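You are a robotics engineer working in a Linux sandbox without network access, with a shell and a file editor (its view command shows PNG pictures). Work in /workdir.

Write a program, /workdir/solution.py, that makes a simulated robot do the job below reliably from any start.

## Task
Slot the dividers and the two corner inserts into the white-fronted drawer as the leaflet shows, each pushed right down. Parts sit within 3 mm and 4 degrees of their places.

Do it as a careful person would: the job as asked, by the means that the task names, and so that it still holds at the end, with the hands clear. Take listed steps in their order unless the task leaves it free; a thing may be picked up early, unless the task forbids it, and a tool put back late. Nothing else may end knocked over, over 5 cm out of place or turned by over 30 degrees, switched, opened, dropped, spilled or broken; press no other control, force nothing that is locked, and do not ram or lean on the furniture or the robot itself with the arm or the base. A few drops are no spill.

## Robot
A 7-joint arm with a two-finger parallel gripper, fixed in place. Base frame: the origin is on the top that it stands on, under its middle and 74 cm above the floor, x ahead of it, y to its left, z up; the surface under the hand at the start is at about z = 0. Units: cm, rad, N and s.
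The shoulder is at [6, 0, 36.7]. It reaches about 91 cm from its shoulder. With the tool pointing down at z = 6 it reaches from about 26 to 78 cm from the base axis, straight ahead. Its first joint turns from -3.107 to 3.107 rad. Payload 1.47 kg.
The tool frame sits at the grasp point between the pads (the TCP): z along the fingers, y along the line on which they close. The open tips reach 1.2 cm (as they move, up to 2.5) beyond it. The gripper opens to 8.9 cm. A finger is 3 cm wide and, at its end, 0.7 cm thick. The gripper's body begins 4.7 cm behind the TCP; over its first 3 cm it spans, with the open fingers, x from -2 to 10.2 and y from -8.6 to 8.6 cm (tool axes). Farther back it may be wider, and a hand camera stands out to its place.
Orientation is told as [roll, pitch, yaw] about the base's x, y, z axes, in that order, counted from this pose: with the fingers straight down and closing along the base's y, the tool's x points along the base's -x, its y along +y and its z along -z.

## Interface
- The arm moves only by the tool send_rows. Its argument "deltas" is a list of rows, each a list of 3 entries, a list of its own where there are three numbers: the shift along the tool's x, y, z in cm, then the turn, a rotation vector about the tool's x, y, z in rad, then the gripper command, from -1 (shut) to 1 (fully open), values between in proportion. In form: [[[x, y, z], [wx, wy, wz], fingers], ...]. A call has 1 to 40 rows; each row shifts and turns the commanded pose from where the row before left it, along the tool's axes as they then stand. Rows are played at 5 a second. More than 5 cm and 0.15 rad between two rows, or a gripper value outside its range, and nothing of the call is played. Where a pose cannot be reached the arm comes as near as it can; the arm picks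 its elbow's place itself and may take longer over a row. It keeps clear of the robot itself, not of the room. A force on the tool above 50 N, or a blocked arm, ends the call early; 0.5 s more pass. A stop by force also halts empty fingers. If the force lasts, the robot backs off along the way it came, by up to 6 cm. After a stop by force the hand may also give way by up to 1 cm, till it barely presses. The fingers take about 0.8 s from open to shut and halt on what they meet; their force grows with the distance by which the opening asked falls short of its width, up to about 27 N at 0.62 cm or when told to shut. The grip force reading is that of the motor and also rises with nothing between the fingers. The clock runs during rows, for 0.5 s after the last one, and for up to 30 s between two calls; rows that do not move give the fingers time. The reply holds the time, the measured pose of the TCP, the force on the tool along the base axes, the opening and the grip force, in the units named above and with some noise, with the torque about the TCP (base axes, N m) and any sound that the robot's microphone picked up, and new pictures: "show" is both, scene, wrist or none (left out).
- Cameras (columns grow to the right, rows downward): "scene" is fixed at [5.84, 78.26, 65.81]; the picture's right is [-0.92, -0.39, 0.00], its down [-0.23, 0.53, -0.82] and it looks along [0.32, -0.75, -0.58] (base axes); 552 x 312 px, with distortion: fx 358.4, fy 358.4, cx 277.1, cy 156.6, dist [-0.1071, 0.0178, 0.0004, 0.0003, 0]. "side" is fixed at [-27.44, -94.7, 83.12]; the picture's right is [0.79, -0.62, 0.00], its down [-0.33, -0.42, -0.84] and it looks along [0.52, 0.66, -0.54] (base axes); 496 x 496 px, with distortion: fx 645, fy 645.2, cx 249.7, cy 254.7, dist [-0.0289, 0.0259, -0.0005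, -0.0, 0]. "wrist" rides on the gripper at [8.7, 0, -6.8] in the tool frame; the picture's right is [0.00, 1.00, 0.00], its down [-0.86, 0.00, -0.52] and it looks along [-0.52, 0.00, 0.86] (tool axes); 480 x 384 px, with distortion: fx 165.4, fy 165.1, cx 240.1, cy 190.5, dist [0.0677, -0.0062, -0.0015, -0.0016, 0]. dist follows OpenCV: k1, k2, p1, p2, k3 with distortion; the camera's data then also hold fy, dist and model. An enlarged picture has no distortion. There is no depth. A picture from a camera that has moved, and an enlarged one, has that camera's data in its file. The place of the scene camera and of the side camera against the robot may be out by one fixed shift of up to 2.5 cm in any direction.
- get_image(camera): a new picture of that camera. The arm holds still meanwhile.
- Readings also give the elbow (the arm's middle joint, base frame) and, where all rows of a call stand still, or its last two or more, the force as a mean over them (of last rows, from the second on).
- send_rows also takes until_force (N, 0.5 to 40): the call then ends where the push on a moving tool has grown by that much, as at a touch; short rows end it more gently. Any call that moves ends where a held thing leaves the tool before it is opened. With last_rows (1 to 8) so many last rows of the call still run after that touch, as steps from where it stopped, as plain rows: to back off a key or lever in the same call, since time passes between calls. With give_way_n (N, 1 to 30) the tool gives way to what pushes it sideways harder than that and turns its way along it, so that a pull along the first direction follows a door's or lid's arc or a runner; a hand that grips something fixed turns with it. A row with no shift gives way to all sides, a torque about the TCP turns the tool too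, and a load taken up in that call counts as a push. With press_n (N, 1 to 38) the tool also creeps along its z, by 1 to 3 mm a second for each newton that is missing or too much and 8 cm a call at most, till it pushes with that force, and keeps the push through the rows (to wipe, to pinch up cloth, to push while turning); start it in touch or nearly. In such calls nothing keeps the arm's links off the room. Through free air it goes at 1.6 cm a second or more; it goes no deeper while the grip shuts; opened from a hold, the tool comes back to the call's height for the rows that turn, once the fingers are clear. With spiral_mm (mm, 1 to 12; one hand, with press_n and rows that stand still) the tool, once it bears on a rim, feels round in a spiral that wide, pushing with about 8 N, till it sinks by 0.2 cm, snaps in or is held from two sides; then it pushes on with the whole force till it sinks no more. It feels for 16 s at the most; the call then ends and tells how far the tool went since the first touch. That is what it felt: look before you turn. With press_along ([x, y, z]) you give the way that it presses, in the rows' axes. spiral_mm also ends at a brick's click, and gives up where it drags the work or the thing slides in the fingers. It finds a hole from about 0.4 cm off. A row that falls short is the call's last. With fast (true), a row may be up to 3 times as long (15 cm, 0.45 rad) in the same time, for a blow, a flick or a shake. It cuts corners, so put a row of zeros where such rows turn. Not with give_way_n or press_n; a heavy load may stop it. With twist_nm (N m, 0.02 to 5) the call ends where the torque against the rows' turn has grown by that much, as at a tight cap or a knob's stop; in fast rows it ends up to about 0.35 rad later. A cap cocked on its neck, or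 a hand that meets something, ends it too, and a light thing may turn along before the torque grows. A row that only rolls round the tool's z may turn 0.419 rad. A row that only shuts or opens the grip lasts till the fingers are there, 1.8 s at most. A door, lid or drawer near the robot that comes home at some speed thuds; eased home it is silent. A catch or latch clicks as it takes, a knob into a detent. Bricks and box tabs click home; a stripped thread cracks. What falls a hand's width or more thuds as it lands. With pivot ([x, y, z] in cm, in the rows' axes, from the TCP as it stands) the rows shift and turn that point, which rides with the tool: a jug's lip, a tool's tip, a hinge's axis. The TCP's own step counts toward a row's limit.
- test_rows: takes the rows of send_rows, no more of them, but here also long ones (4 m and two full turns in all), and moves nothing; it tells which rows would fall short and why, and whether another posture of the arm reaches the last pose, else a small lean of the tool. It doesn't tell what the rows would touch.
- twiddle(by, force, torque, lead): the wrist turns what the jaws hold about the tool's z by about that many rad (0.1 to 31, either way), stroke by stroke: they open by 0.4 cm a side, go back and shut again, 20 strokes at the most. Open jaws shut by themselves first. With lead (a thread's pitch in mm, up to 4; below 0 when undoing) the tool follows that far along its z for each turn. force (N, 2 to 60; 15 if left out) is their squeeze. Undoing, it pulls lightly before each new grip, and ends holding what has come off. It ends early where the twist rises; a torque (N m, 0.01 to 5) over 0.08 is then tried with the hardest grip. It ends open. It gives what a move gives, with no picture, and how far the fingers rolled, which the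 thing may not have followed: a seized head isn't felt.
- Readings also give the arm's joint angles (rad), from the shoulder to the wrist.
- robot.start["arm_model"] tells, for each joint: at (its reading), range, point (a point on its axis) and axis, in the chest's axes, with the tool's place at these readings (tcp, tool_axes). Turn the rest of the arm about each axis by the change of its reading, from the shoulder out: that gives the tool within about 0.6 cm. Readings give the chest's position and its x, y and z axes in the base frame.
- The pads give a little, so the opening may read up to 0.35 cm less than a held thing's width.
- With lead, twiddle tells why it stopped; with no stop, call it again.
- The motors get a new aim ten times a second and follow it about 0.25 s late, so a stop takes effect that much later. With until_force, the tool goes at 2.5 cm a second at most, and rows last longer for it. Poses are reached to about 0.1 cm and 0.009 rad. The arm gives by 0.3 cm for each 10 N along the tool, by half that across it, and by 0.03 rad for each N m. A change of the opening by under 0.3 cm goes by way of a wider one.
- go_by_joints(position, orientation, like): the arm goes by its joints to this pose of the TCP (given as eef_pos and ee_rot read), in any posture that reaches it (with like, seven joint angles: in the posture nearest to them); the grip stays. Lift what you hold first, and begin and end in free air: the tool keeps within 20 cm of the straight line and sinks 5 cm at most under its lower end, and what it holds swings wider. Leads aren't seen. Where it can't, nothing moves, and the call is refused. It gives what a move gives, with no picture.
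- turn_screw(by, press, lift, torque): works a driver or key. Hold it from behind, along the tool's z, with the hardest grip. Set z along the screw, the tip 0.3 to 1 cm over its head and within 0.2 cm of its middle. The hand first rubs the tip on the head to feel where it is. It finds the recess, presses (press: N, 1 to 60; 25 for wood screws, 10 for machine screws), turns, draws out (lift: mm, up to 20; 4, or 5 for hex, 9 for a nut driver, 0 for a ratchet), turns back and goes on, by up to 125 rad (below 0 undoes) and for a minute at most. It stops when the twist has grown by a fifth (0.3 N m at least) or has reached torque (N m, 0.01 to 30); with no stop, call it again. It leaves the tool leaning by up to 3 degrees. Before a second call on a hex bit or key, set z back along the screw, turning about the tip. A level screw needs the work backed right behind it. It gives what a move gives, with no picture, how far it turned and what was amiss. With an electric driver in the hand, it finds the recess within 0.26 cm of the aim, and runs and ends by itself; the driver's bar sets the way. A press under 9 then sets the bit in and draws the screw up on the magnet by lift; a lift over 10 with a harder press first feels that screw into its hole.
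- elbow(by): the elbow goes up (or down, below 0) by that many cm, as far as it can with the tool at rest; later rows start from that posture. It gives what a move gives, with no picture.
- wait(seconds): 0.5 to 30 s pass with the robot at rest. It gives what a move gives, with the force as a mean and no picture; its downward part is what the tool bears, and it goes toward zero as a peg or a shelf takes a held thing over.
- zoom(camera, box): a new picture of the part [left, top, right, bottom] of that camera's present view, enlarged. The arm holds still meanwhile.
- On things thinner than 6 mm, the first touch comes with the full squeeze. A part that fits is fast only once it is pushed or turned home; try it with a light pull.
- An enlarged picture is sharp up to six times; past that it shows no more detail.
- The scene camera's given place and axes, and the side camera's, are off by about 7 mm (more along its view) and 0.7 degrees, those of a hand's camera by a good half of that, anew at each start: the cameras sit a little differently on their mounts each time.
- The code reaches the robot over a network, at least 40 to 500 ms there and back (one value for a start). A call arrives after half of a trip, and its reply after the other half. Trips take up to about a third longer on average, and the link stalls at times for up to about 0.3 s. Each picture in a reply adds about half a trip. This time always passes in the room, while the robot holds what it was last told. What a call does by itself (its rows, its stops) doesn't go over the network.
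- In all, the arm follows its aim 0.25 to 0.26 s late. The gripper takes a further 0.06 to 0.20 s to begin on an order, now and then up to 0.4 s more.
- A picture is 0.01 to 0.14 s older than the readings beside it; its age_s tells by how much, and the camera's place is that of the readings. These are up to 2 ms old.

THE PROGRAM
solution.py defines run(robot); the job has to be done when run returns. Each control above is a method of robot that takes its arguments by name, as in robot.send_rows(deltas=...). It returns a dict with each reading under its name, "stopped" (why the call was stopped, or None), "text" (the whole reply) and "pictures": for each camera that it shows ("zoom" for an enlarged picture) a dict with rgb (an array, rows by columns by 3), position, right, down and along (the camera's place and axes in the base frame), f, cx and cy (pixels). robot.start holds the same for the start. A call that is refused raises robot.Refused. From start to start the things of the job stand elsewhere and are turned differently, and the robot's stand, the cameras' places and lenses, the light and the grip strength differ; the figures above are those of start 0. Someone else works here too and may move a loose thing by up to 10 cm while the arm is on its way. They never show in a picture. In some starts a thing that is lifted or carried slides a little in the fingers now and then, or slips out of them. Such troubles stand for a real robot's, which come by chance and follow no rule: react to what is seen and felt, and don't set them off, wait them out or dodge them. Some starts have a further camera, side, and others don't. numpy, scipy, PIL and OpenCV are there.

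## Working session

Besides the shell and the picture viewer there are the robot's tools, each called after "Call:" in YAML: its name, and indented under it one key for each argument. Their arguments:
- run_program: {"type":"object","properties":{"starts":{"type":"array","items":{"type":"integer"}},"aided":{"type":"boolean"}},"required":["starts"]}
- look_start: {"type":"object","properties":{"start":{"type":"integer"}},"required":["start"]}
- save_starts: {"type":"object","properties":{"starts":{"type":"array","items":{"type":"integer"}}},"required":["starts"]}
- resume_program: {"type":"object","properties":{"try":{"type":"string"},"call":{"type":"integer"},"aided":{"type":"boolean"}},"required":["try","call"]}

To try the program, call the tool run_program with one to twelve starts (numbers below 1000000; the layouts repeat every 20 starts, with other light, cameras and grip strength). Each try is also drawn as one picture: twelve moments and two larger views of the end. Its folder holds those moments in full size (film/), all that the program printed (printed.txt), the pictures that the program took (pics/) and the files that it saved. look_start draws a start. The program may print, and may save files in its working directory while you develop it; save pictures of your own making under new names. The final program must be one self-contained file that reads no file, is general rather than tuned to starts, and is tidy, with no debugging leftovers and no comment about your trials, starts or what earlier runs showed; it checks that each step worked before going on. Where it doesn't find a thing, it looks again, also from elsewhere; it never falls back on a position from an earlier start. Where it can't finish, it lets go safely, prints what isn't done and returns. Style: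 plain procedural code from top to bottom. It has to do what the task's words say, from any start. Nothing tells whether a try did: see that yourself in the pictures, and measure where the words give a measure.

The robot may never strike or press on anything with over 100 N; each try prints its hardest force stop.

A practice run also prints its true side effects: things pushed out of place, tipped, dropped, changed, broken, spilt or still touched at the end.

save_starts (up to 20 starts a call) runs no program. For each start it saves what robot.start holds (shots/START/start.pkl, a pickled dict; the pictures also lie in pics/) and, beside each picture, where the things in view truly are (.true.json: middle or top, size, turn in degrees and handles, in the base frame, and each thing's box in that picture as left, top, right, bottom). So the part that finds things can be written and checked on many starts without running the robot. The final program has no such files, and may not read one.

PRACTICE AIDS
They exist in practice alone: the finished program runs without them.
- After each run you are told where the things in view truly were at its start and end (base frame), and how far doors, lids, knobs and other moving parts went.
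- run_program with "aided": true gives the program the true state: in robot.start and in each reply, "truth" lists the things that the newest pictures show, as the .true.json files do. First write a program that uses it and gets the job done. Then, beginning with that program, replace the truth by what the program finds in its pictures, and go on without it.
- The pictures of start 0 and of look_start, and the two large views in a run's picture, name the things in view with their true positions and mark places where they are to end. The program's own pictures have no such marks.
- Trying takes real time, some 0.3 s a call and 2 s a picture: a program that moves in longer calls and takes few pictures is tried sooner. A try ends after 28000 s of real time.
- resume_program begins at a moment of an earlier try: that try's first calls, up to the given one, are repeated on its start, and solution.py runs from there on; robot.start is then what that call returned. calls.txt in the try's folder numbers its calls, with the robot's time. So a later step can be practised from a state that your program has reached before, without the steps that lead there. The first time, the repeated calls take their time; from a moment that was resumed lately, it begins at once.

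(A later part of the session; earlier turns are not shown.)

View /workdir/v/side1.png

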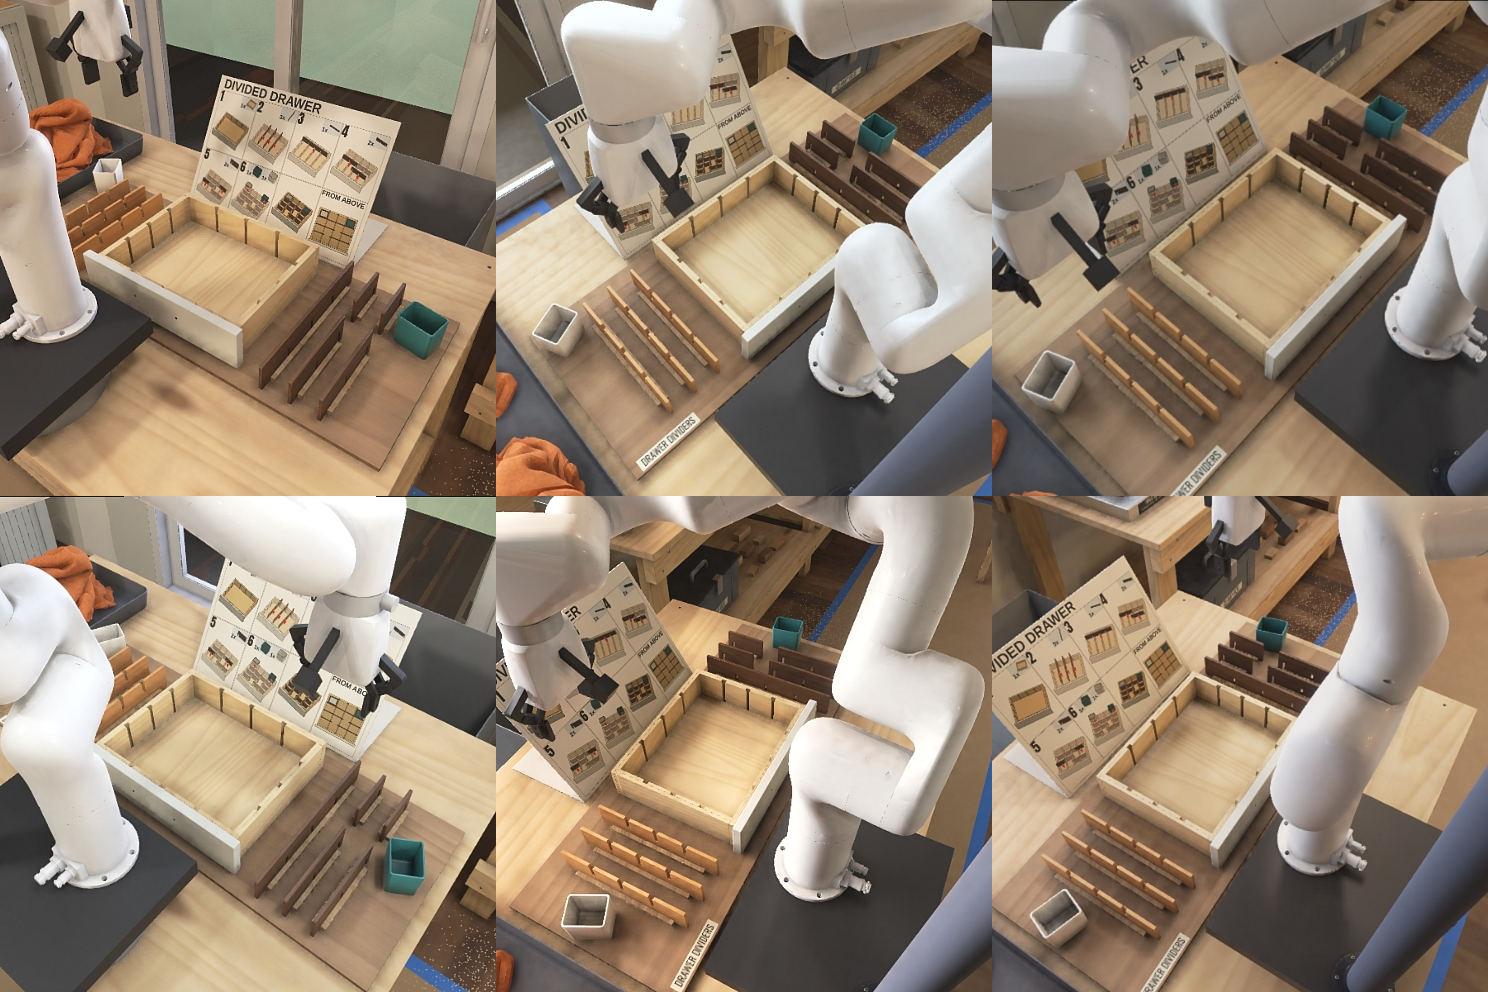

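View /workdir/v/side2.png

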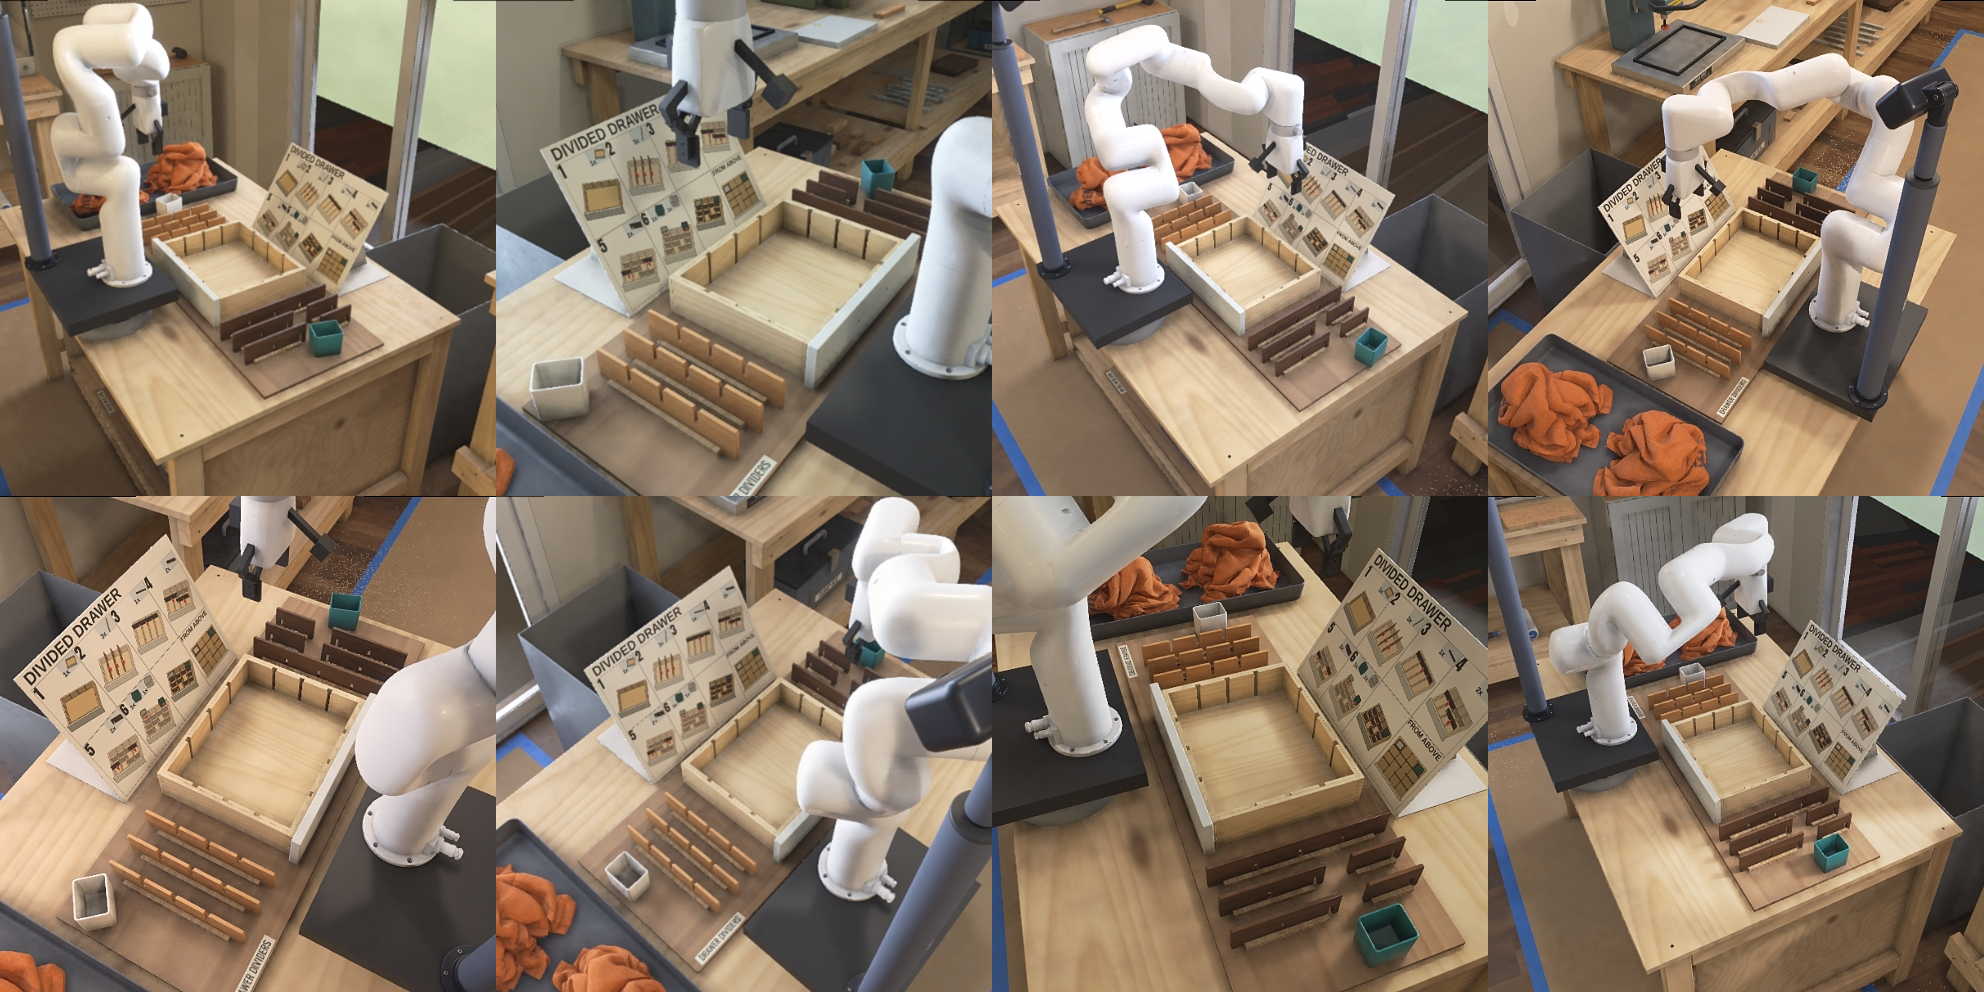

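```bash
cd /workdir; cat > common.py <<'EOF'
import numpy as np, cv2, pickle
from scipy.spatial.transform import Rotation as Rot
R0=np.diag([-1.,1.,-1.])
def rot_of(rpy): return Rot.from_euler('xyz',rpy).as_matrix()@R0
def pose(r): return np.array(r['eef_pos'],float), rot_of(r['ee_rot'])
def rows_to(p,R,p1,R1,g,step=4.0,turn=0.12):
    rv=Rot.from_matrix(R.T@R1).as_rotvec()
    n=max(1,int(np.ceil(max(np.linalg.norm(p1-p)/step,np.linalg.norm(rv)/turn))))
    rows=[];dR=Rot.from_rotvec(rv/n).as_matrix();Rc=R.copy()
    for i in range(n):
        rows.append([(Rc.T@(p1-p)/n).tolist(),(rv/n).tolist(),g]);Rc=Rc@dR
    return rows
EOF
cat common.py > solution.py; cat >> solution.py <<'EOF'
def run(robot):
    S={'r':robot.start}
    log=[]
    def go(p,rpy,g=1,show=None):
        p0,R=pose(S['r'])
        kw={'show':show} if show else {}
        r=robot.send_rows(deltas=rows_to(p0,R,np.array(p,float),rot_of(rpy),g)+[[[0,0,0],[0,0,0],g]]*2,**kw)
        S['r']=r; print(p,rpy); print(r['text']); log.append({k:v for k,v in r.items()})
        return r
    r=robot.zoom(camera='side',box=[210,110,400,310]); print(r['text'], r.keys())
    r=robot.zoom(camera='side',box=[290,235,355,300])
    go([40,2,25],[0,0,0],show='wrist')
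    go([40,2,25],[0,0.54,0],show='wrist')
    go([43,2,24],[0,-0.5,0],show='wrist')
    r=robot.zoom(camera='wrist',box=[100,20,380,244]);print(r['text']); print({k:v for k,v in r['pictures']['zoom'].items() if k!='rgb'})
    go([36,2,18],[0,0,0],show='wrist')
    go([36,30,18],[0,0,0],show='wrist')
    go([36,-26,18],[0,0,0],show='wrist')
    pickle.dump(log,open('survey.pkl','wb'))
EOF
```

```text
(no output)
```

Call:
run_program:
  starts: [0]
  aided: true

```text
start 0: the program ran to its end; ended at 21 s after 9 calls; force stops 0; side effects: none; picture: runs/002_start0/film.png
truly, at the start (base frame, cm): lengthwise divider middle [33.5, 24.8, 3.7], turned 0.0 degrees; lengthwise divider middle [33.5, 30.0, 3.7], turned 0.0 degrees; lengthwise divider middle [33.5, 35.2, 3.7], turned 0.0 degrees; long cross divider middle [33.5, -20.8, 3.7], turned 0.0 degrees; medium cross divider middle [26.7, -26.0, 3.7], turned 0.0 degrees; medium cross divider middle [26.7, -31.2, 3.7], turned 0.0 degrees; short cross divider middle [44.0, -26.0, 3.7], turned 0.0 degrees; short cross divider middle [44.0, -31.2, 3.7], turned 0.0 degrees; corner insert middle [44.9, 40.7, 4.0], turned -102.0 degrees; corner insert middle [42.2, -37.8, 4.0], turned 118.0 degrees; maple drawer box middle [33.4, 2.0, 5.0], turned -90.0 degrees; drawer leaflet middle [61.8, 2.0, 13.3], turned -90.0 degrees; drawer job board middle [33.5, 2.0, 1.0], turned -90.0 degrees
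truly, at the end (base frame, cm): lengthwise divider middle [33.5, 24.8, 3.7], turned 0.0 degrees; lengthwise divider middle [33.5, 30.0, 3.7], turned 0.0 degrees; lengthwise divider middle [33.5, 35.2, 3.7], turned 0.0 degrees; long cross divider middle [33.5, -20.8, 3.7], turned 0.0 degrees; medium cross divider middle [26.7, -26.0, 3.7], turned 0.0 degrees; medium cross divider middle [26.7, -31.2, 3.7], turned 0.0 degrees; short cross divider middle [44.0, -26.0, 3.7], turned 0.0 degrees; short cross divider middle [44.0, -31.2, 3.7], turned 0.0 degrees; corner insert middle [44.9, 40.7, 4.0], turned -102.0 degrees; corner insert middle [42.2, -37.8, 4.0], turned 118.0 degrees; maple drawer box middle [33.4, 2.0, 5.0], turned -90.0 degrees; drawer job board middle [33.5, 2.0, 1.0], turned -90.0 degrees; drawer leaflet middle [61.8, 2.0, 13.3], turned -90.0 degrees
2]
wrist_torque: [0.0, 0.01, -0.04]
opening: 8.86
finger_force: 0.0
joint angles: [1.92, -0.464, -1.761, 2.11, -0.319, 1.504, -2.761]
elbow: [15.45, -11.53, 62.65]
joints allow a turn about the tool's z of: [6.109, -1.222]
chest position: [-0.0, -0.0, 36.71]
chest axes: [[1.0, 0.0, 0.0], [0.0, 1.0, 0.0], [0.0, 0.0, 1.0]]
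[43, 2, 24] [0, -0.5, 0]
time: 9.5
eef_pos: [42.94, 1.93, 23.94]
ee_rot: [0.0, -0.494, 0.002]
force: [-0.4, 1.2, -1.2]
mean force: [0.21, 0.26, -0.02]
wrist_torque: [0.01, 0.0, 0.0]
opening: 8.86
finger_force: 0.0
joint angles: [0.819, -0.625, -0.946, 2.843, -1.243, 0.445, -2.204]
elbow: [-0.95, -13.68, 62.58]
joints allow a turn about the tool's z of: [6.283, -0.873]
chest position: [-0.0, -0.0, 36.71]
chest axes: [[1.0, 0.0, 0.0], [0.0, 1.0, 0.0], [0.0, 0.0, 1.0]]
1.79 times; it has an f, cx and cy of its own
{'position': array([32.11,  1.89, 25.87]), 'right': array([-8.e-04,  1.e+00,  0.e+00]), 'down': array([5.072e-01, 3.000e-04, 8.618e-01]), 'along': array([ 8.618e-01,  6.000e-04, -5.072e-01]), 'f': 296.7, 'cx': 239.2, 'cy': 288.3, 'age_s': 0.114}
[36, 2, 18] [0, 0, 0]
time: 12.7
eef_pos: [36.07, 1.97, 17.99]
ee_rot: [0.0, -0.01, -0.007]
force: [-0.4, -0.4, -0.2]
mean force: [-0.12, -0.05, -0.05]
wrist_torque: [-0.02, 0.01, -0.04]
opening: 8.86
finger_force: 0.0
joint angles: [1.072, -0.579, -1.108, 2.784, -0.763, 0.789, -2.512]
elbow: [3.63, -14.55, 62.58]
joints allow a turn about the tool's z of: [6.109, -0.698]
chest position: [-0.0, -0.0, 36.71]
chest axes: [[1.0, 0.0, 0.0], [0.0, 1.0, 0.0], [0.0, 0.0, 1.0]]
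[36, 30, 18] [0, 0, 0]
time: 15.9
eef_pos: [35.86, 30.11, 17.95]
ee_rot: [0.002, 0.002, -0.002]
force: [-0.6, 0.1, 0.3]
mean force: [0.15, 0.35, 0.13]
wrist_torque: [0.03, 0.01, 0.03]
opening: 8.86
finger_force: 0.0
joint angles: [1.84, 0.194, -1.045, 2.395, 0.276, 0.668, -2.557]
elbow: [7.93, 8.99, 64.78]
joints allow a turn about the tool's z of: [5.411, -0.524]
chest position: [-0.0, -0.0, 36.71]
chest axes: [[1.0, 0.0, 0.0], [0.0, 1.0, 0.0], [0.0, 0.0, 1.0]]
[36, -26, 18] [0, 0, 0]
time: 20.5
eef_pos: [36.3, -26.08, 18.17]
ee_rot: [-0.002, 0.003, 0.003]
force: [-0.4, -0.1, -0.6]
mean force: [-0.23, -0.79, 0.21]
wrist_torque: [0.0, -0.02, 0.0]
opening: 8.86
finger_force: 0.1
joint angles: [0.92, -0.984, -1.539, 2.389, -1.127, 1.178, -3.06]
elbow: [-4.68, -22.69, 53.08]
joints allow a turn about the tool's z of: [6.283, 0.0]
chest position: [-0.0, -0.0, 36.71]
chest axes: [[1.0, 0.0, 0.0], [0.0, 1.0, 0.0], [0.0, 0.0, 1.0]]
```

```bash
cd /workdir; ls -R runs/002_start0 | head -60; cat runs/002_start0/calls.txt; head -50 runs/002_start0/printed.txt; ls
```

```text
runs/002_start0:
calls.txt
film
film.png
pics
printed.txt
solution.py
survey.pkl

runs/002_start0/film:
00_0s.png
01_0s.png
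02_7s.png
03_7s.png
04_7s.png
05_13s.png
06_13s.png
07_21s.png
08_21s.png
09_21s.png
10_21s.png
11_21s.png

runs/002_start0/pics:
000_scene.json
000_scene.png
000_side.json
000_side.png
000_wrist.json
000_wrist.png
001_zoom.json
001_zoom.png
002_zoom.json
002_zoom.png
003_wrist.json
003_wrist.png
004_wrist.json
004_wrist.png
006_wrist.json
006_wrist.png
007_zoom.json
007_zoom.png
008_wrist.json
008_wrist.png
010_wrist.json
010_wrist.png
011_wrist.json
011_wrist.png
1 0.3 s zoom
2 1.0 s zoom
3 3.6 s send_rows
4 6.1 s send_rows
5 9.5 s send_rows
6 10.1 s zoom
7 12.7 s send_rows
8 15.9 s send_rows
9 20.5 s send_rows
2.48 times; it has an f, cx and cy of its own dict_keys(['stopped', 'text', '2.48 times; it has an f, cx and cy of its own', 'truth', 'pictures'])
[40, 2, 25] [0, 0, 0]
time: 3.6
eef_pos: [39.9, 2.12, 24.95]
ee_rot: [0.0, 0.0, 0.002]
force: [0.1, -0.5, -0.5]
mean force: [0.33, -0.35, -0.2]
wrist_torque: [0.03, 0.04, 0.0]
opening: 8.86
finger_force: 0.1
joint angles: [1.108, -0.614, -1.005, 2.58, -0.609, 1.016, -2.592]
elbow: [3.48, -15.04, 62.36]
joints allow a turn about the tool's z of: [6.109, -0.873]
chest position: [-0.0, -0.0, 36.71]
chest axes: [[1.0, 0.0, 0.0], [0.0, 1.0, 0.0], [0.0, 0.0, 1.0]]
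[40, 2, 25] [0, 0.54, 0]
time: 6.1
eef_pos: [40.14, 1.96, 25.06]
ee_rot: [-0.002, 0.538, -0.003]
force: [0.6, 0.2, -0.6]
mean force: [-0.01, -0.23, -0.12]
wrist_torque: [0.0, 0.01, -0.04]
opening: 8.86
finger_force: 0.0
joint angles: [1.92, -0.464, -1.761, 2.11, -0.319, 1.504, -2.761]
elbow: [15.45, -11.53, 62.65]
joints allow a turn about the tool's z of: [6.109, -1.222]
chest position: [-0.0, -0.0, 36.71]
chest axes: [[1.0, 0.0, 0.0], [0.0, 1.0, 0.0], [0.0, 0.0, 1.0]]
[43, 2, 24] [0, -0.5, 0]
time: 9.5
eef_pos: [42.94, 1.93, 23.94]
ee_rot: [0.0, -0.494, 0.002]
force: [-0.4, 1.2, -1.2]
mean force: [0.21, 0.26, -0.02]
wrist_torque: [0.01, 0.0, 0.0]
opening: 8.86
finger_force: 0.0
joint angles: [0.819, -0.625, -0.946, 2.843, -1.243, 0.445, -2.204]
elbow: [-0.95, -13.68, 62.58]
joints allow a turn about the tool's z of: [6.283, -0.873]
chest position: [-0.0, -0.0, 36.71]
chest axes: [[1.0, 0.0, 0.0], [0.0, 1.0, 0.0], [0.0, 0.0, 1.0]]
1.79 times; it has an f, cx and cy of its own
{'position': array([32.11,  1.89, 25.87]), 'right': array([-8.e-04,  1.e+00,  0.e+00]), 'down': array([5.072e-01, 3.000e-04, 8.618e-01]), 'along': array([ 8.618e-01,  6.000e-04, -5.072e-01]), 'f': 296.7, 'cx': 239.2, 'cy': 288.3, 'age_s': 0.114}
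[36, 2, 18] [0, 0, 0]
time: 12.7
eef_pos: [36.07, 1.97, 17.99]
ee_rot: [0.0, -0.01, -0.007]
force: [-0.4, -0.4, -0.2]
common.py
pics
runs
shots
solution.py
start0
v
```

View /workdir/runs/002_start0/pics/007_zoom.png

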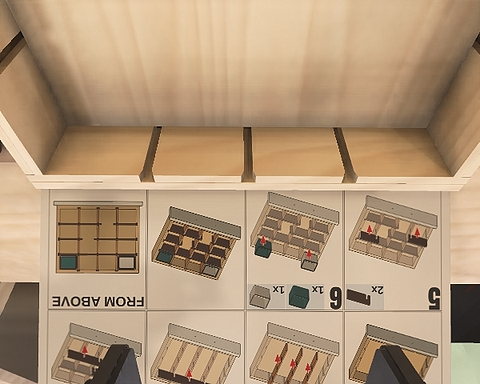

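```bash
cd /workdir; python -c "
import cv2,numpy as np
d='runs/002_start0/pics/'
ims=[cv2.imread(d+n+'.png') for n in ['003_wrist','004_wrist','006_wrist','008_wrist','010_wrist','011_wrist']]
cv2.imwrite('v/a.png',np.vstack([np.hstack(ims[:3]),np.hstack(ims[3:])]))
a=cv2.imread(d+'001_zoom.png');b=cv2.imread(d+'002_zoom.png');print(a.shape,b.shape)
cv2.imwrite('v/b.png',np.hstack([cv2.resize(a,(900,900)),cv2.resize(b,(900,900))]))
"
```

```text
(496, 496, 3) (496, 496, 3)
```

View /workdir/v/a.png

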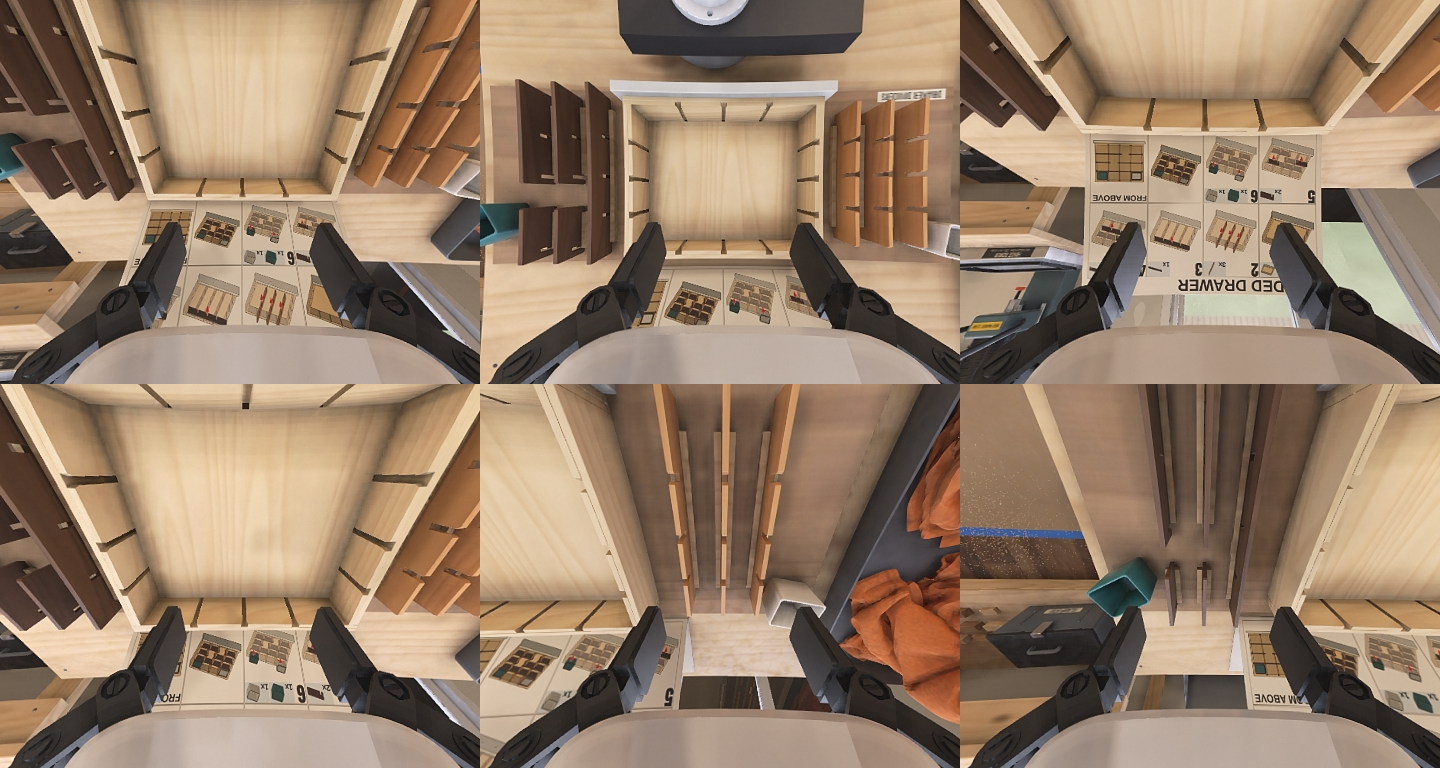

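View /workdir/v/b.png

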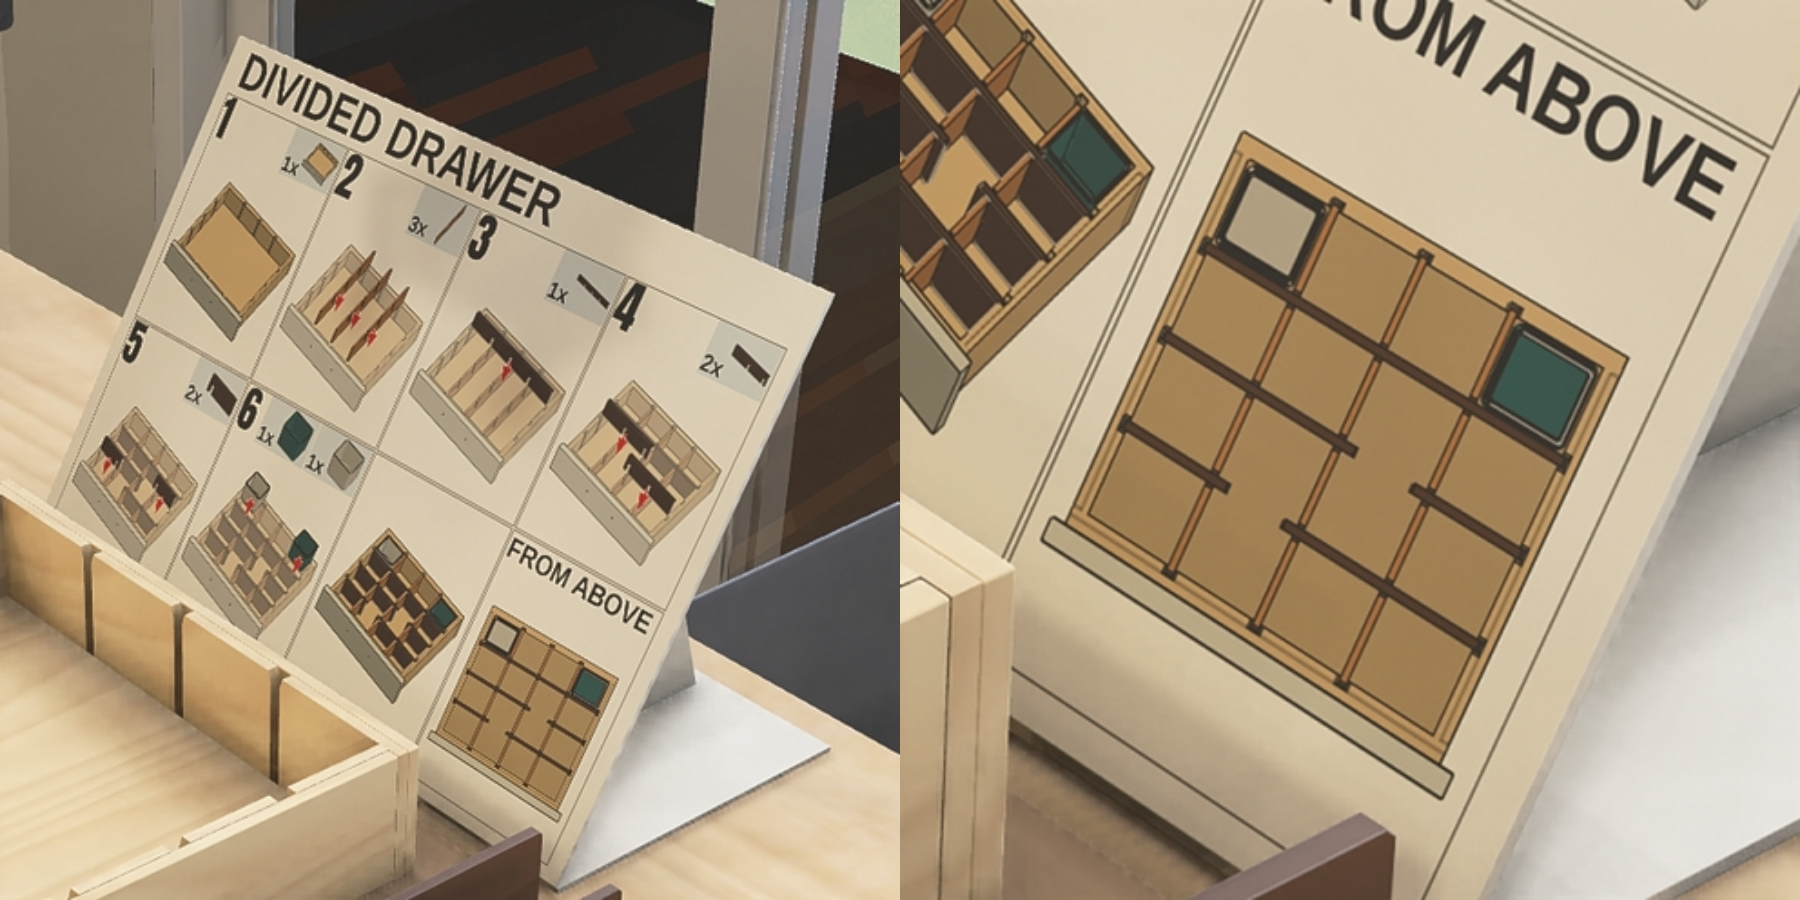

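```bash
cd /workdir; cat common.py > solution.py; cat >> solution.py <<'EOF'
def run(robot):
    S={'r':robot.start}
    log=[]
    def go(p,rpy,g=1,show=None):
        p0,R=pose(S['r'])
        kw={'show':show} if show else {}
        r=robot.send_rows(deltas=rows_to(p0,R,np.array(p,float),rot_of(rpy),g)+[[[0,0,0],[0,0,0],g]]*2,**kw)
        S['r']=r; print(p,rpy,r['eef_pos'],r['ee_rot'],r['joint angles'],r['stopped']); log.append(dict(r))
        return r
    def zoom(box,cam='wrist'):
        r=robot.zoom(camera=cam,box=box); r=dict(r); r['eef_pos']=S['r']['eef_pos']; r['ee_rot']=S['r']['ee_rot']; log.append(r)
    go([40,2,25],[0,0.54,0],show='wrist')
    zoom([120,60,360,252])
    go([40,2,20],[0,0.54,0.0],show='wrist')
    go([38,2,20],[0,0.2,0.8],show='wrist')
    go([34,2,20],[0,0.2,1.57],show='wrist')
    zoom([200,140,280,204])
    go([34,8,14],[0,0.0,1.57],show='wrist')
    zoom([200,130,280,194])
    zoom([160,100,320,228])
    go([34,14,14],[0,-0.3,1.57],show='wrist')
    zoom([160,100,320,228])
    go([38,2,22],[0,0.2,0],show='wrist')
    go([38,2,20],[0,0.2,-0.8],show='wrist')
    go([34,2,20],[0,0.2,-1.57],show='wrist')
    go([34,-8,14],[0,0.0,-1.57],show='wrist')
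    zoom([200,130,280,194])
    go([34,-30,20],[0,0.2,-1.57],show='wrist')
    go([34,-30,12],[0,-0.3,-1.57],show='wrist')
    go([40,-26,20],[0,0.54,0],show='wrist')
    zoom([120,60,360,252])
    go([40,30,20],[0,0.54,0],show='wrist')
    zoom([120,60,360,252])
    go([42,2,14],[0,0.0,0],show='wrist')
    zoom([200,130,280,194])
    go([42,2,14],[0,0.0,0],g=-0.7,show='wrist')
    go([42,2,14],[0,0.0,0],g=-1,show='wrist')
    go([42,2,14],[0,0.0,0],g=-1,show='wrist')
    zoom([200,180,280,244])
    pickle.dump(log,open('survey.pkl','wb'))
EOF
```

```text
(no output)
```

Call:
run_program:
  starts: [0]
  aided: true

```text
start 0: the program ran to its end; ended at 55 s after 28 calls; force stops 0; side effects: none; picture: runs/003_start0/film.png
truly, at the start (base frame, cm): lengthwise divider middle [33.5, 24.8, 3.7], turned 0.0 degrees; lengthwise divider middle [33.5, 30.0, 3.7], turned 0.0 degrees; lengthwise divider middle [33.5, 35.2, 3.7], turned 0.0 degrees; long cross divider middle [33.5, -20.8, 3.7], turned 0.0 degrees; medium cross divider middle [26.7, -26.0, 3.7], turned 0.0 degrees; medium cross divider middle [26.7, -31.2, 3.7], turned 0.0 degrees; short cross divider middle [44.0, -26.0, 3.7], turned 0.0 degrees; short cross divider middle [44.0, -31.2, 3.7], turned 0.0 degrees; corner insert middle [44.9, 40.7, 4.0], turned -102.0 degrees; corner insert middle [42.2, -37.8, 4.0], turned 118.0 degrees; maple drawer box middle [33.4, 2.0, 5.0], turned -90.0 degrees; drawer leaflet middle [61.8, 2.0, 13.3], turned -90.0 degrees; drawer job board middle [33.5, 2.0, 1.0], turned -90.0 degrees
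truly, at the end (base frame, cm): lengthwise divider middle [33.5, 24.8, 3.7], turned 0.0 degrees; lengthwise divider middle [33.5, 30.0, 3.7], turned 0.0 degrees; lengthwise divider middle [33.5, 35.2, 3.7], turned 0.0 degrees; long cross divider middle [33.5, -20.8, 3.7], turned 0.0 degrees; medium cross divider middle [26.7, -26.0, 3.7], turned 0.0 degrees; medium cross divider middle [26.7, -31.2, 3.7], turned 0.0 degrees; short cross divider middle [44.0, -26.0, 3.7], turned 0.0 degrees; short cross divider middle [44.0, -31.2, 3.7], turned 0.0 degrees; corner insert middle [44.9, 40.7, 4.0], turned -102.0 degrees; corner insert middle [42.2, -37.8, 4.0], turned 118.0 degrees; maple drawer box middle [33.4, 2.0, 5.0], turned -90.0 degrees; drawer job board middle [33.5, 2.0, 1.0], turned -90.0 degrees; drawer leaflet middle [61.8, 2.0, 13.3], turned -90.0 degrees
[40, 2, 25] [0, 0.54, 0] [40.02, 2.1, 24.92] [0.002, 0.543, -0.002] [2.007, -0.344, -1.881, 2.117, -0.223, 1.473, -2.855] None
[40, 2, 20] [0, 0.54, 0.0] [39.97, 1.93, 20.06] [-0.003, 0.534, -0.004] [2.093, -0.443, -1.981, 2.173, -0.319, 1.356, -2.794] None
[38, 2, 20] [0, 0.2, 0.8] [38.02, 2.01, 20.02] [0.003, 0.199, 0.802] [1.576, -0.894, -1.356, 2.519, -0.967, 1.346, -3.053] None
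[34, 2, 20] [0, 0.2, 1.57] [36.09, 2.04, 20.04] [0.005, 0.199, 1.173] [1.894, -2.023, -1.15, 2.557, -1.47, 2.372, -3.065] None
[34, 8, 14] [0, 0.0, 1.57] [35.96, 2.19, 20.05] [0.004, 0.202, 1.173] [1.899, -2.018, -1.152, 2.555, -1.466, 2.37, -3.054] None
[34, 14, 14] [0, -0.3, 1.57] [35.93, 2.52, 19.92] [0.003, 0.19, 1.181] [1.897, -2.025, -1.157, 2.564, -1.471, 2.361, -3.063] None
[38, 2, 22] [0, 0.2, 0] [37.99, 2.01, 22.01] [-0.005, 0.201, 0.0] [1.749, -1.682, -1.232, 2.403, -1.208, 1.986, -2.059] None
[38, 2, 20] [0, 0.2, -0.8] [38.03, 2.06, 19.97] [0.002, 0.199, -0.796] [1.555, -1.646, -1.328, 2.496, -1.222, 1.742, -1.391] None
[34, 2, 20] [0, 0.2, -1.57] [34.02, 2.04, 20.01] [-0.004, 0.201, -1.576] [1.267, -1.663, -1.316, 2.744, -1.241, 1.6, -0.675] None
[34, -8, 14] [0, 0.0, -1.57] [34.05, -8.05, 14.05] [0.0, 0.0, -1.571] [1.077, -1.607, -1.491, 2.744, -1.511, 1.635, -0.89] None
[34, -30, 20] [0, 0.2, -1.57] [33.95, -29.94, 19.99] [-0.003, 0.199, -1.573] [0.953, -1.621, -1.351, 2.173, -1.283, 1.782, -1.539] None
[34, -30, 12] [0, -0.3, -1.57] [33.99, -30.0, 12.0] [0.007, -0.299, -1.565] [0.88, -1.553, -1.593, 2.522, -1.869, 1.611, -1.318] None
[40, -26, 20] [0, 0.54, 0] [40.04, -26.0, 20.03] [-0.002, 0.543, -0.007] [1.581, -1.408, -1.484, 1.785, -1.248, 2.145, -2.852] None
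[40, 30, 20] [0, 0.54, 0] [40.0, 29.99, 19.95] [-0.004, 0.538, 0.002] [2.683, -1.405, -1.562, 1.752, -0.888, 1.698, -1.824] None
[42, 2, 14] [0, 0.0, 0] [41.89, 1.87, 13.82] [0.003, 0.005, 0.0] [1.614, -1.468, -1.534, 2.515, -1.475, 1.506, -2.155] None
[42, 2, 14] [0, 0.0, 0] [41.96, 2.05, 14.01] [-0.003, 0.002, 0.0] [1.623, -1.459, -1.527, 2.515, -1.471, 1.51, -2.147] None
[42, 2, 14] [0, 0.0, 0] [42.02, 1.93, 14.04] [0.0, -0.007, 0.0] [1.614, -1.463, -1.529, 2.52, -1.478, 1.503, -2.15] None
[42, 2, 14] [0, 0.0, 0] [41.97, 2.03, 14.01] [0.005, 0.005, 0.0] [1.62, -1.463, -1.529, 2.512, -1.466, 1.506, -2.154] None
```

```bash
cd /workdir; cat > mont.py <<'EOF'
import sys,cv2,numpy as np
def mont(ims,out,cols=3,scale=1.0,labels=None):
    ims=[cv2.resize(i,None,fx=scale,fy=scale,interpolation=cv2.INTER_CUBIC if scale>1 else cv2.INTER_AREA) for i in ims]
    h=max(i.shape[0] for i in ims);w=max(i.shape[1] for i in ims)
    rows=(len(ims)+cols-1)//cols
    M=np.zeros((rows*h,cols*w,3),np.uint8)
    for k,i in enumerate(ims):
        M[k//cols*h:k//cols*h+i.shape[0],k%cols*w:k%cols*w+i.shape[1]]=i
        if labels: cv2.putText(M,str(labels[k]),(k%cols*w+3,k//cols*h+14),0,0.5,(0,255,255),1)
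    cv2.imwrite(out,M)
if __name__=='__main__':
    out,cols,scale=sys.argv[1],int(sys.argv[2]),float(sys.argv[3]);fs=sys.argv[4:]
    mont([cv2.imread(f) for f in fs],out,cols,scale,[f.split('/')[-1][:-4] for f in fs])
EOF
ls runs/003_start0/pics/*.png | tr '\n' ' ' | sed 's#runs/003_start0/pics/##g'; python mont.py v/a.png 3 1.2 runs/003_start0/pics/*zoom.png
```

```text
000_scene.png 000_side.png 000_wrist.png 001_wrist.png 002_zoom.png 003_wrist.png 004_wrist.png 006_wrist.png 007_zoom.png 008_wrist.png 009_zoom.png 010_zoom.png 011_wrist.png 013_zoom.png 014_wrist.png 015_wrist.png 017_wrist.png 018_wrist.png 019_zoom.png 021_wrist.png 022_wrist.png 023_wrist.png 025_zoom.png 026_wrist.png 027_zoom.png 029_wrist.png 030_zoom.png 031_wrist.png 033_wrist.png 034_wrist.png 035_zoom.png 
```

View /workdir/v/a.png

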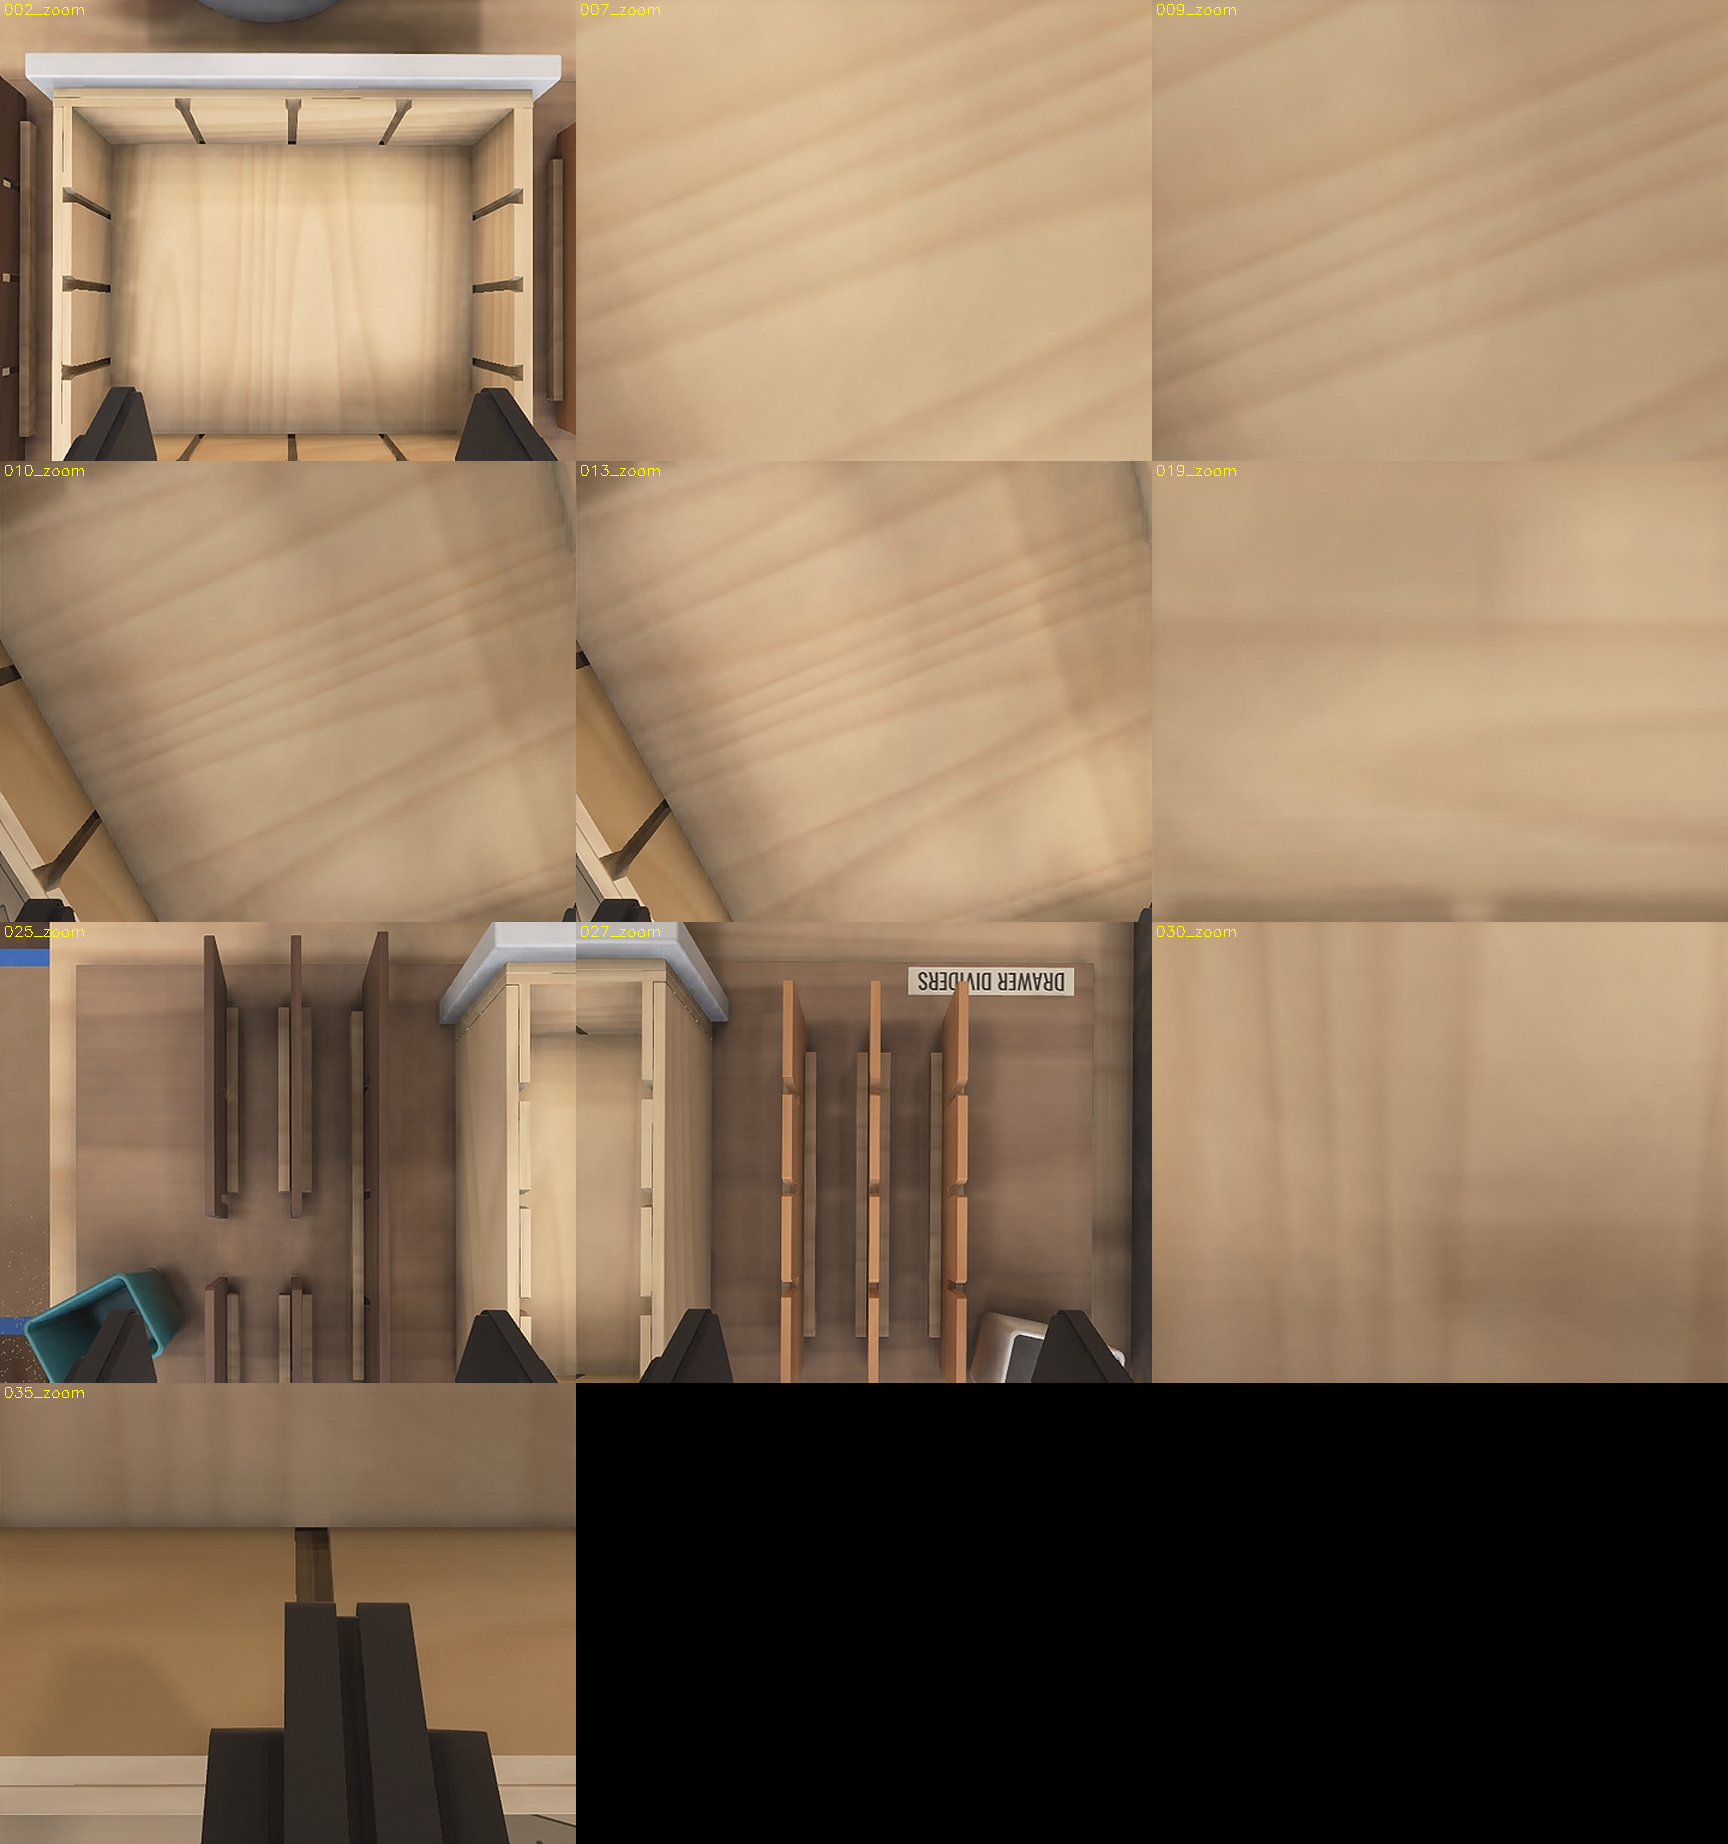

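```bash
cd /workdir; cat > kin.py <<'EOF'
from common import *
d=pickle.load(open('shots/0/start.pkl','rb'));M=d['arm_model']
def fk(q,M=M):
    R=np.eye(3);t=np.zeros(3);pts=[]
    for i in range(7):
        a=np.array(M['axis'][i]);p=np.array(M['point'][i])
        pts.append(R@p+t)
        Ri=Rot.from_rotvec(a/np.linalg.norm(a)*(q[i]-M['at'][i])).as_matrix()
        t=t+R@(p-Ri@p);R=R@Ri
    return R@np.array(M['tcp'])+t+[0,0,36.7],R@np.array(M['tool_axes']).T,np.array(pts)+[0,0,36.7]
if __name__=='__main__':
    from scipy.optimize import least_squares
    np.set_printoptions(precision=2,suppress=True)
    print(fk([0,0,0,0,0,0,0]))
    for p,yaw in [([33.5,0,6],np.pi),([27,0,6],np.pi/2),([27,0,6],-np.pi/2),([27,0,16],-np.pi/2),([27,-50,6],np.pi),([45,-60,6],np.pi),([33,35,6],np.pi),([30,0,30],np.pi)]:
        def res(x):
            q=np.array([x[0],x[1],0,x[2],x[3],x[4],x[5]]);a,R,_=fk(q)
            return np.r_[a-p,30*Rot.from_matrix(R.T@rot_of([0,0,yaw])).as_rotvec()]
        s=least_squares(res,[0,0,2.3,0,0.8,0]);x=s.x;q=np.array([x[0],x[1],0,x[2],x[3],x[4],x[5]])
        print(p,round(yaw,2),q,round(s.cost,4),fk(q)[2][3],fk(q)[2][5])
EOF
python kin.py; python mont.py v/a.png 3 1.2 runs/003_start0/pics/0{01,15,17,18,21,22}_wrist.png
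```

```text
(array([ -4.11,   0.  , 124.93]), array([[-1.,  0., -0.],
       [-0., -1.,  0.],
       [-0.,  0.,  1.]]), array([[  6.  ,   0.  ,  36.7 ],
       [  6.  ,   0.  ,  36.7 ],
       [  6.01,  -0.  ,  66.  ],
       [ 11.25,  -0.  ,  66.01],
       [  3.5 ,  -0.01, 100.26],
       [  3.5 ,  -0.01, 100.26],
       [ -4.11,   0.  , 109.95]]))
[33.5, 0, 6] 3.14 [-0.    0.19  0.    2.91 -0.    0.05  0.  ] 0.0 [16.57 -0.01 64.53] [25.89 -0.02 30.67]
[27, 0, 6] 1.57 [ 0.    0.09  0.    3.12  0.   -0.07  1.57] 0.0 [14.    0.   65.38] [19.39  0.   30.67]
[27, 0, 6] -1.57 [ 0.    0.09  0.    3.12  0.   -0.07 -1.57] 0.0 [14.   -0.   65.38] [19.4  -0.01 30.67]
[27, 0, 16] -1.57 [-0.   -0.65  0.    3.14 -0.    0.65 -1.57] 0.0 [-7.53  0.   63.22] [19.4  -0.01 40.67]
[27, -50, 6] 3.14 [-1.17  0.68  0.    1.93 -0.    0.53 -1.17] 0.0 [ 14.71 -20.75  56.2 ] [ 24.04 -42.99  30.67]
[45, -60, 6] 3.14 [-0.99  1.33  0.    0.69 -0.    1.12 -0.99] 0.0 [ 22.19 -24.92  38.5 ] [ 40.84 -53.63  30.67]
[33, 35, 6] 3.14 [ 0.91  0.47  0.    2.33 -0.    0.34  0.91] 0.0 [16.97 14.22 60.44] [28.35 28.97 30.67]
[30, 0, 30] 3.14 [-0.   -0.84  0.    2.79 -0.    1.19 -0.  ] 0.0 [-12.3    0.    60.19] [22.39 -0.01 54.67]
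```

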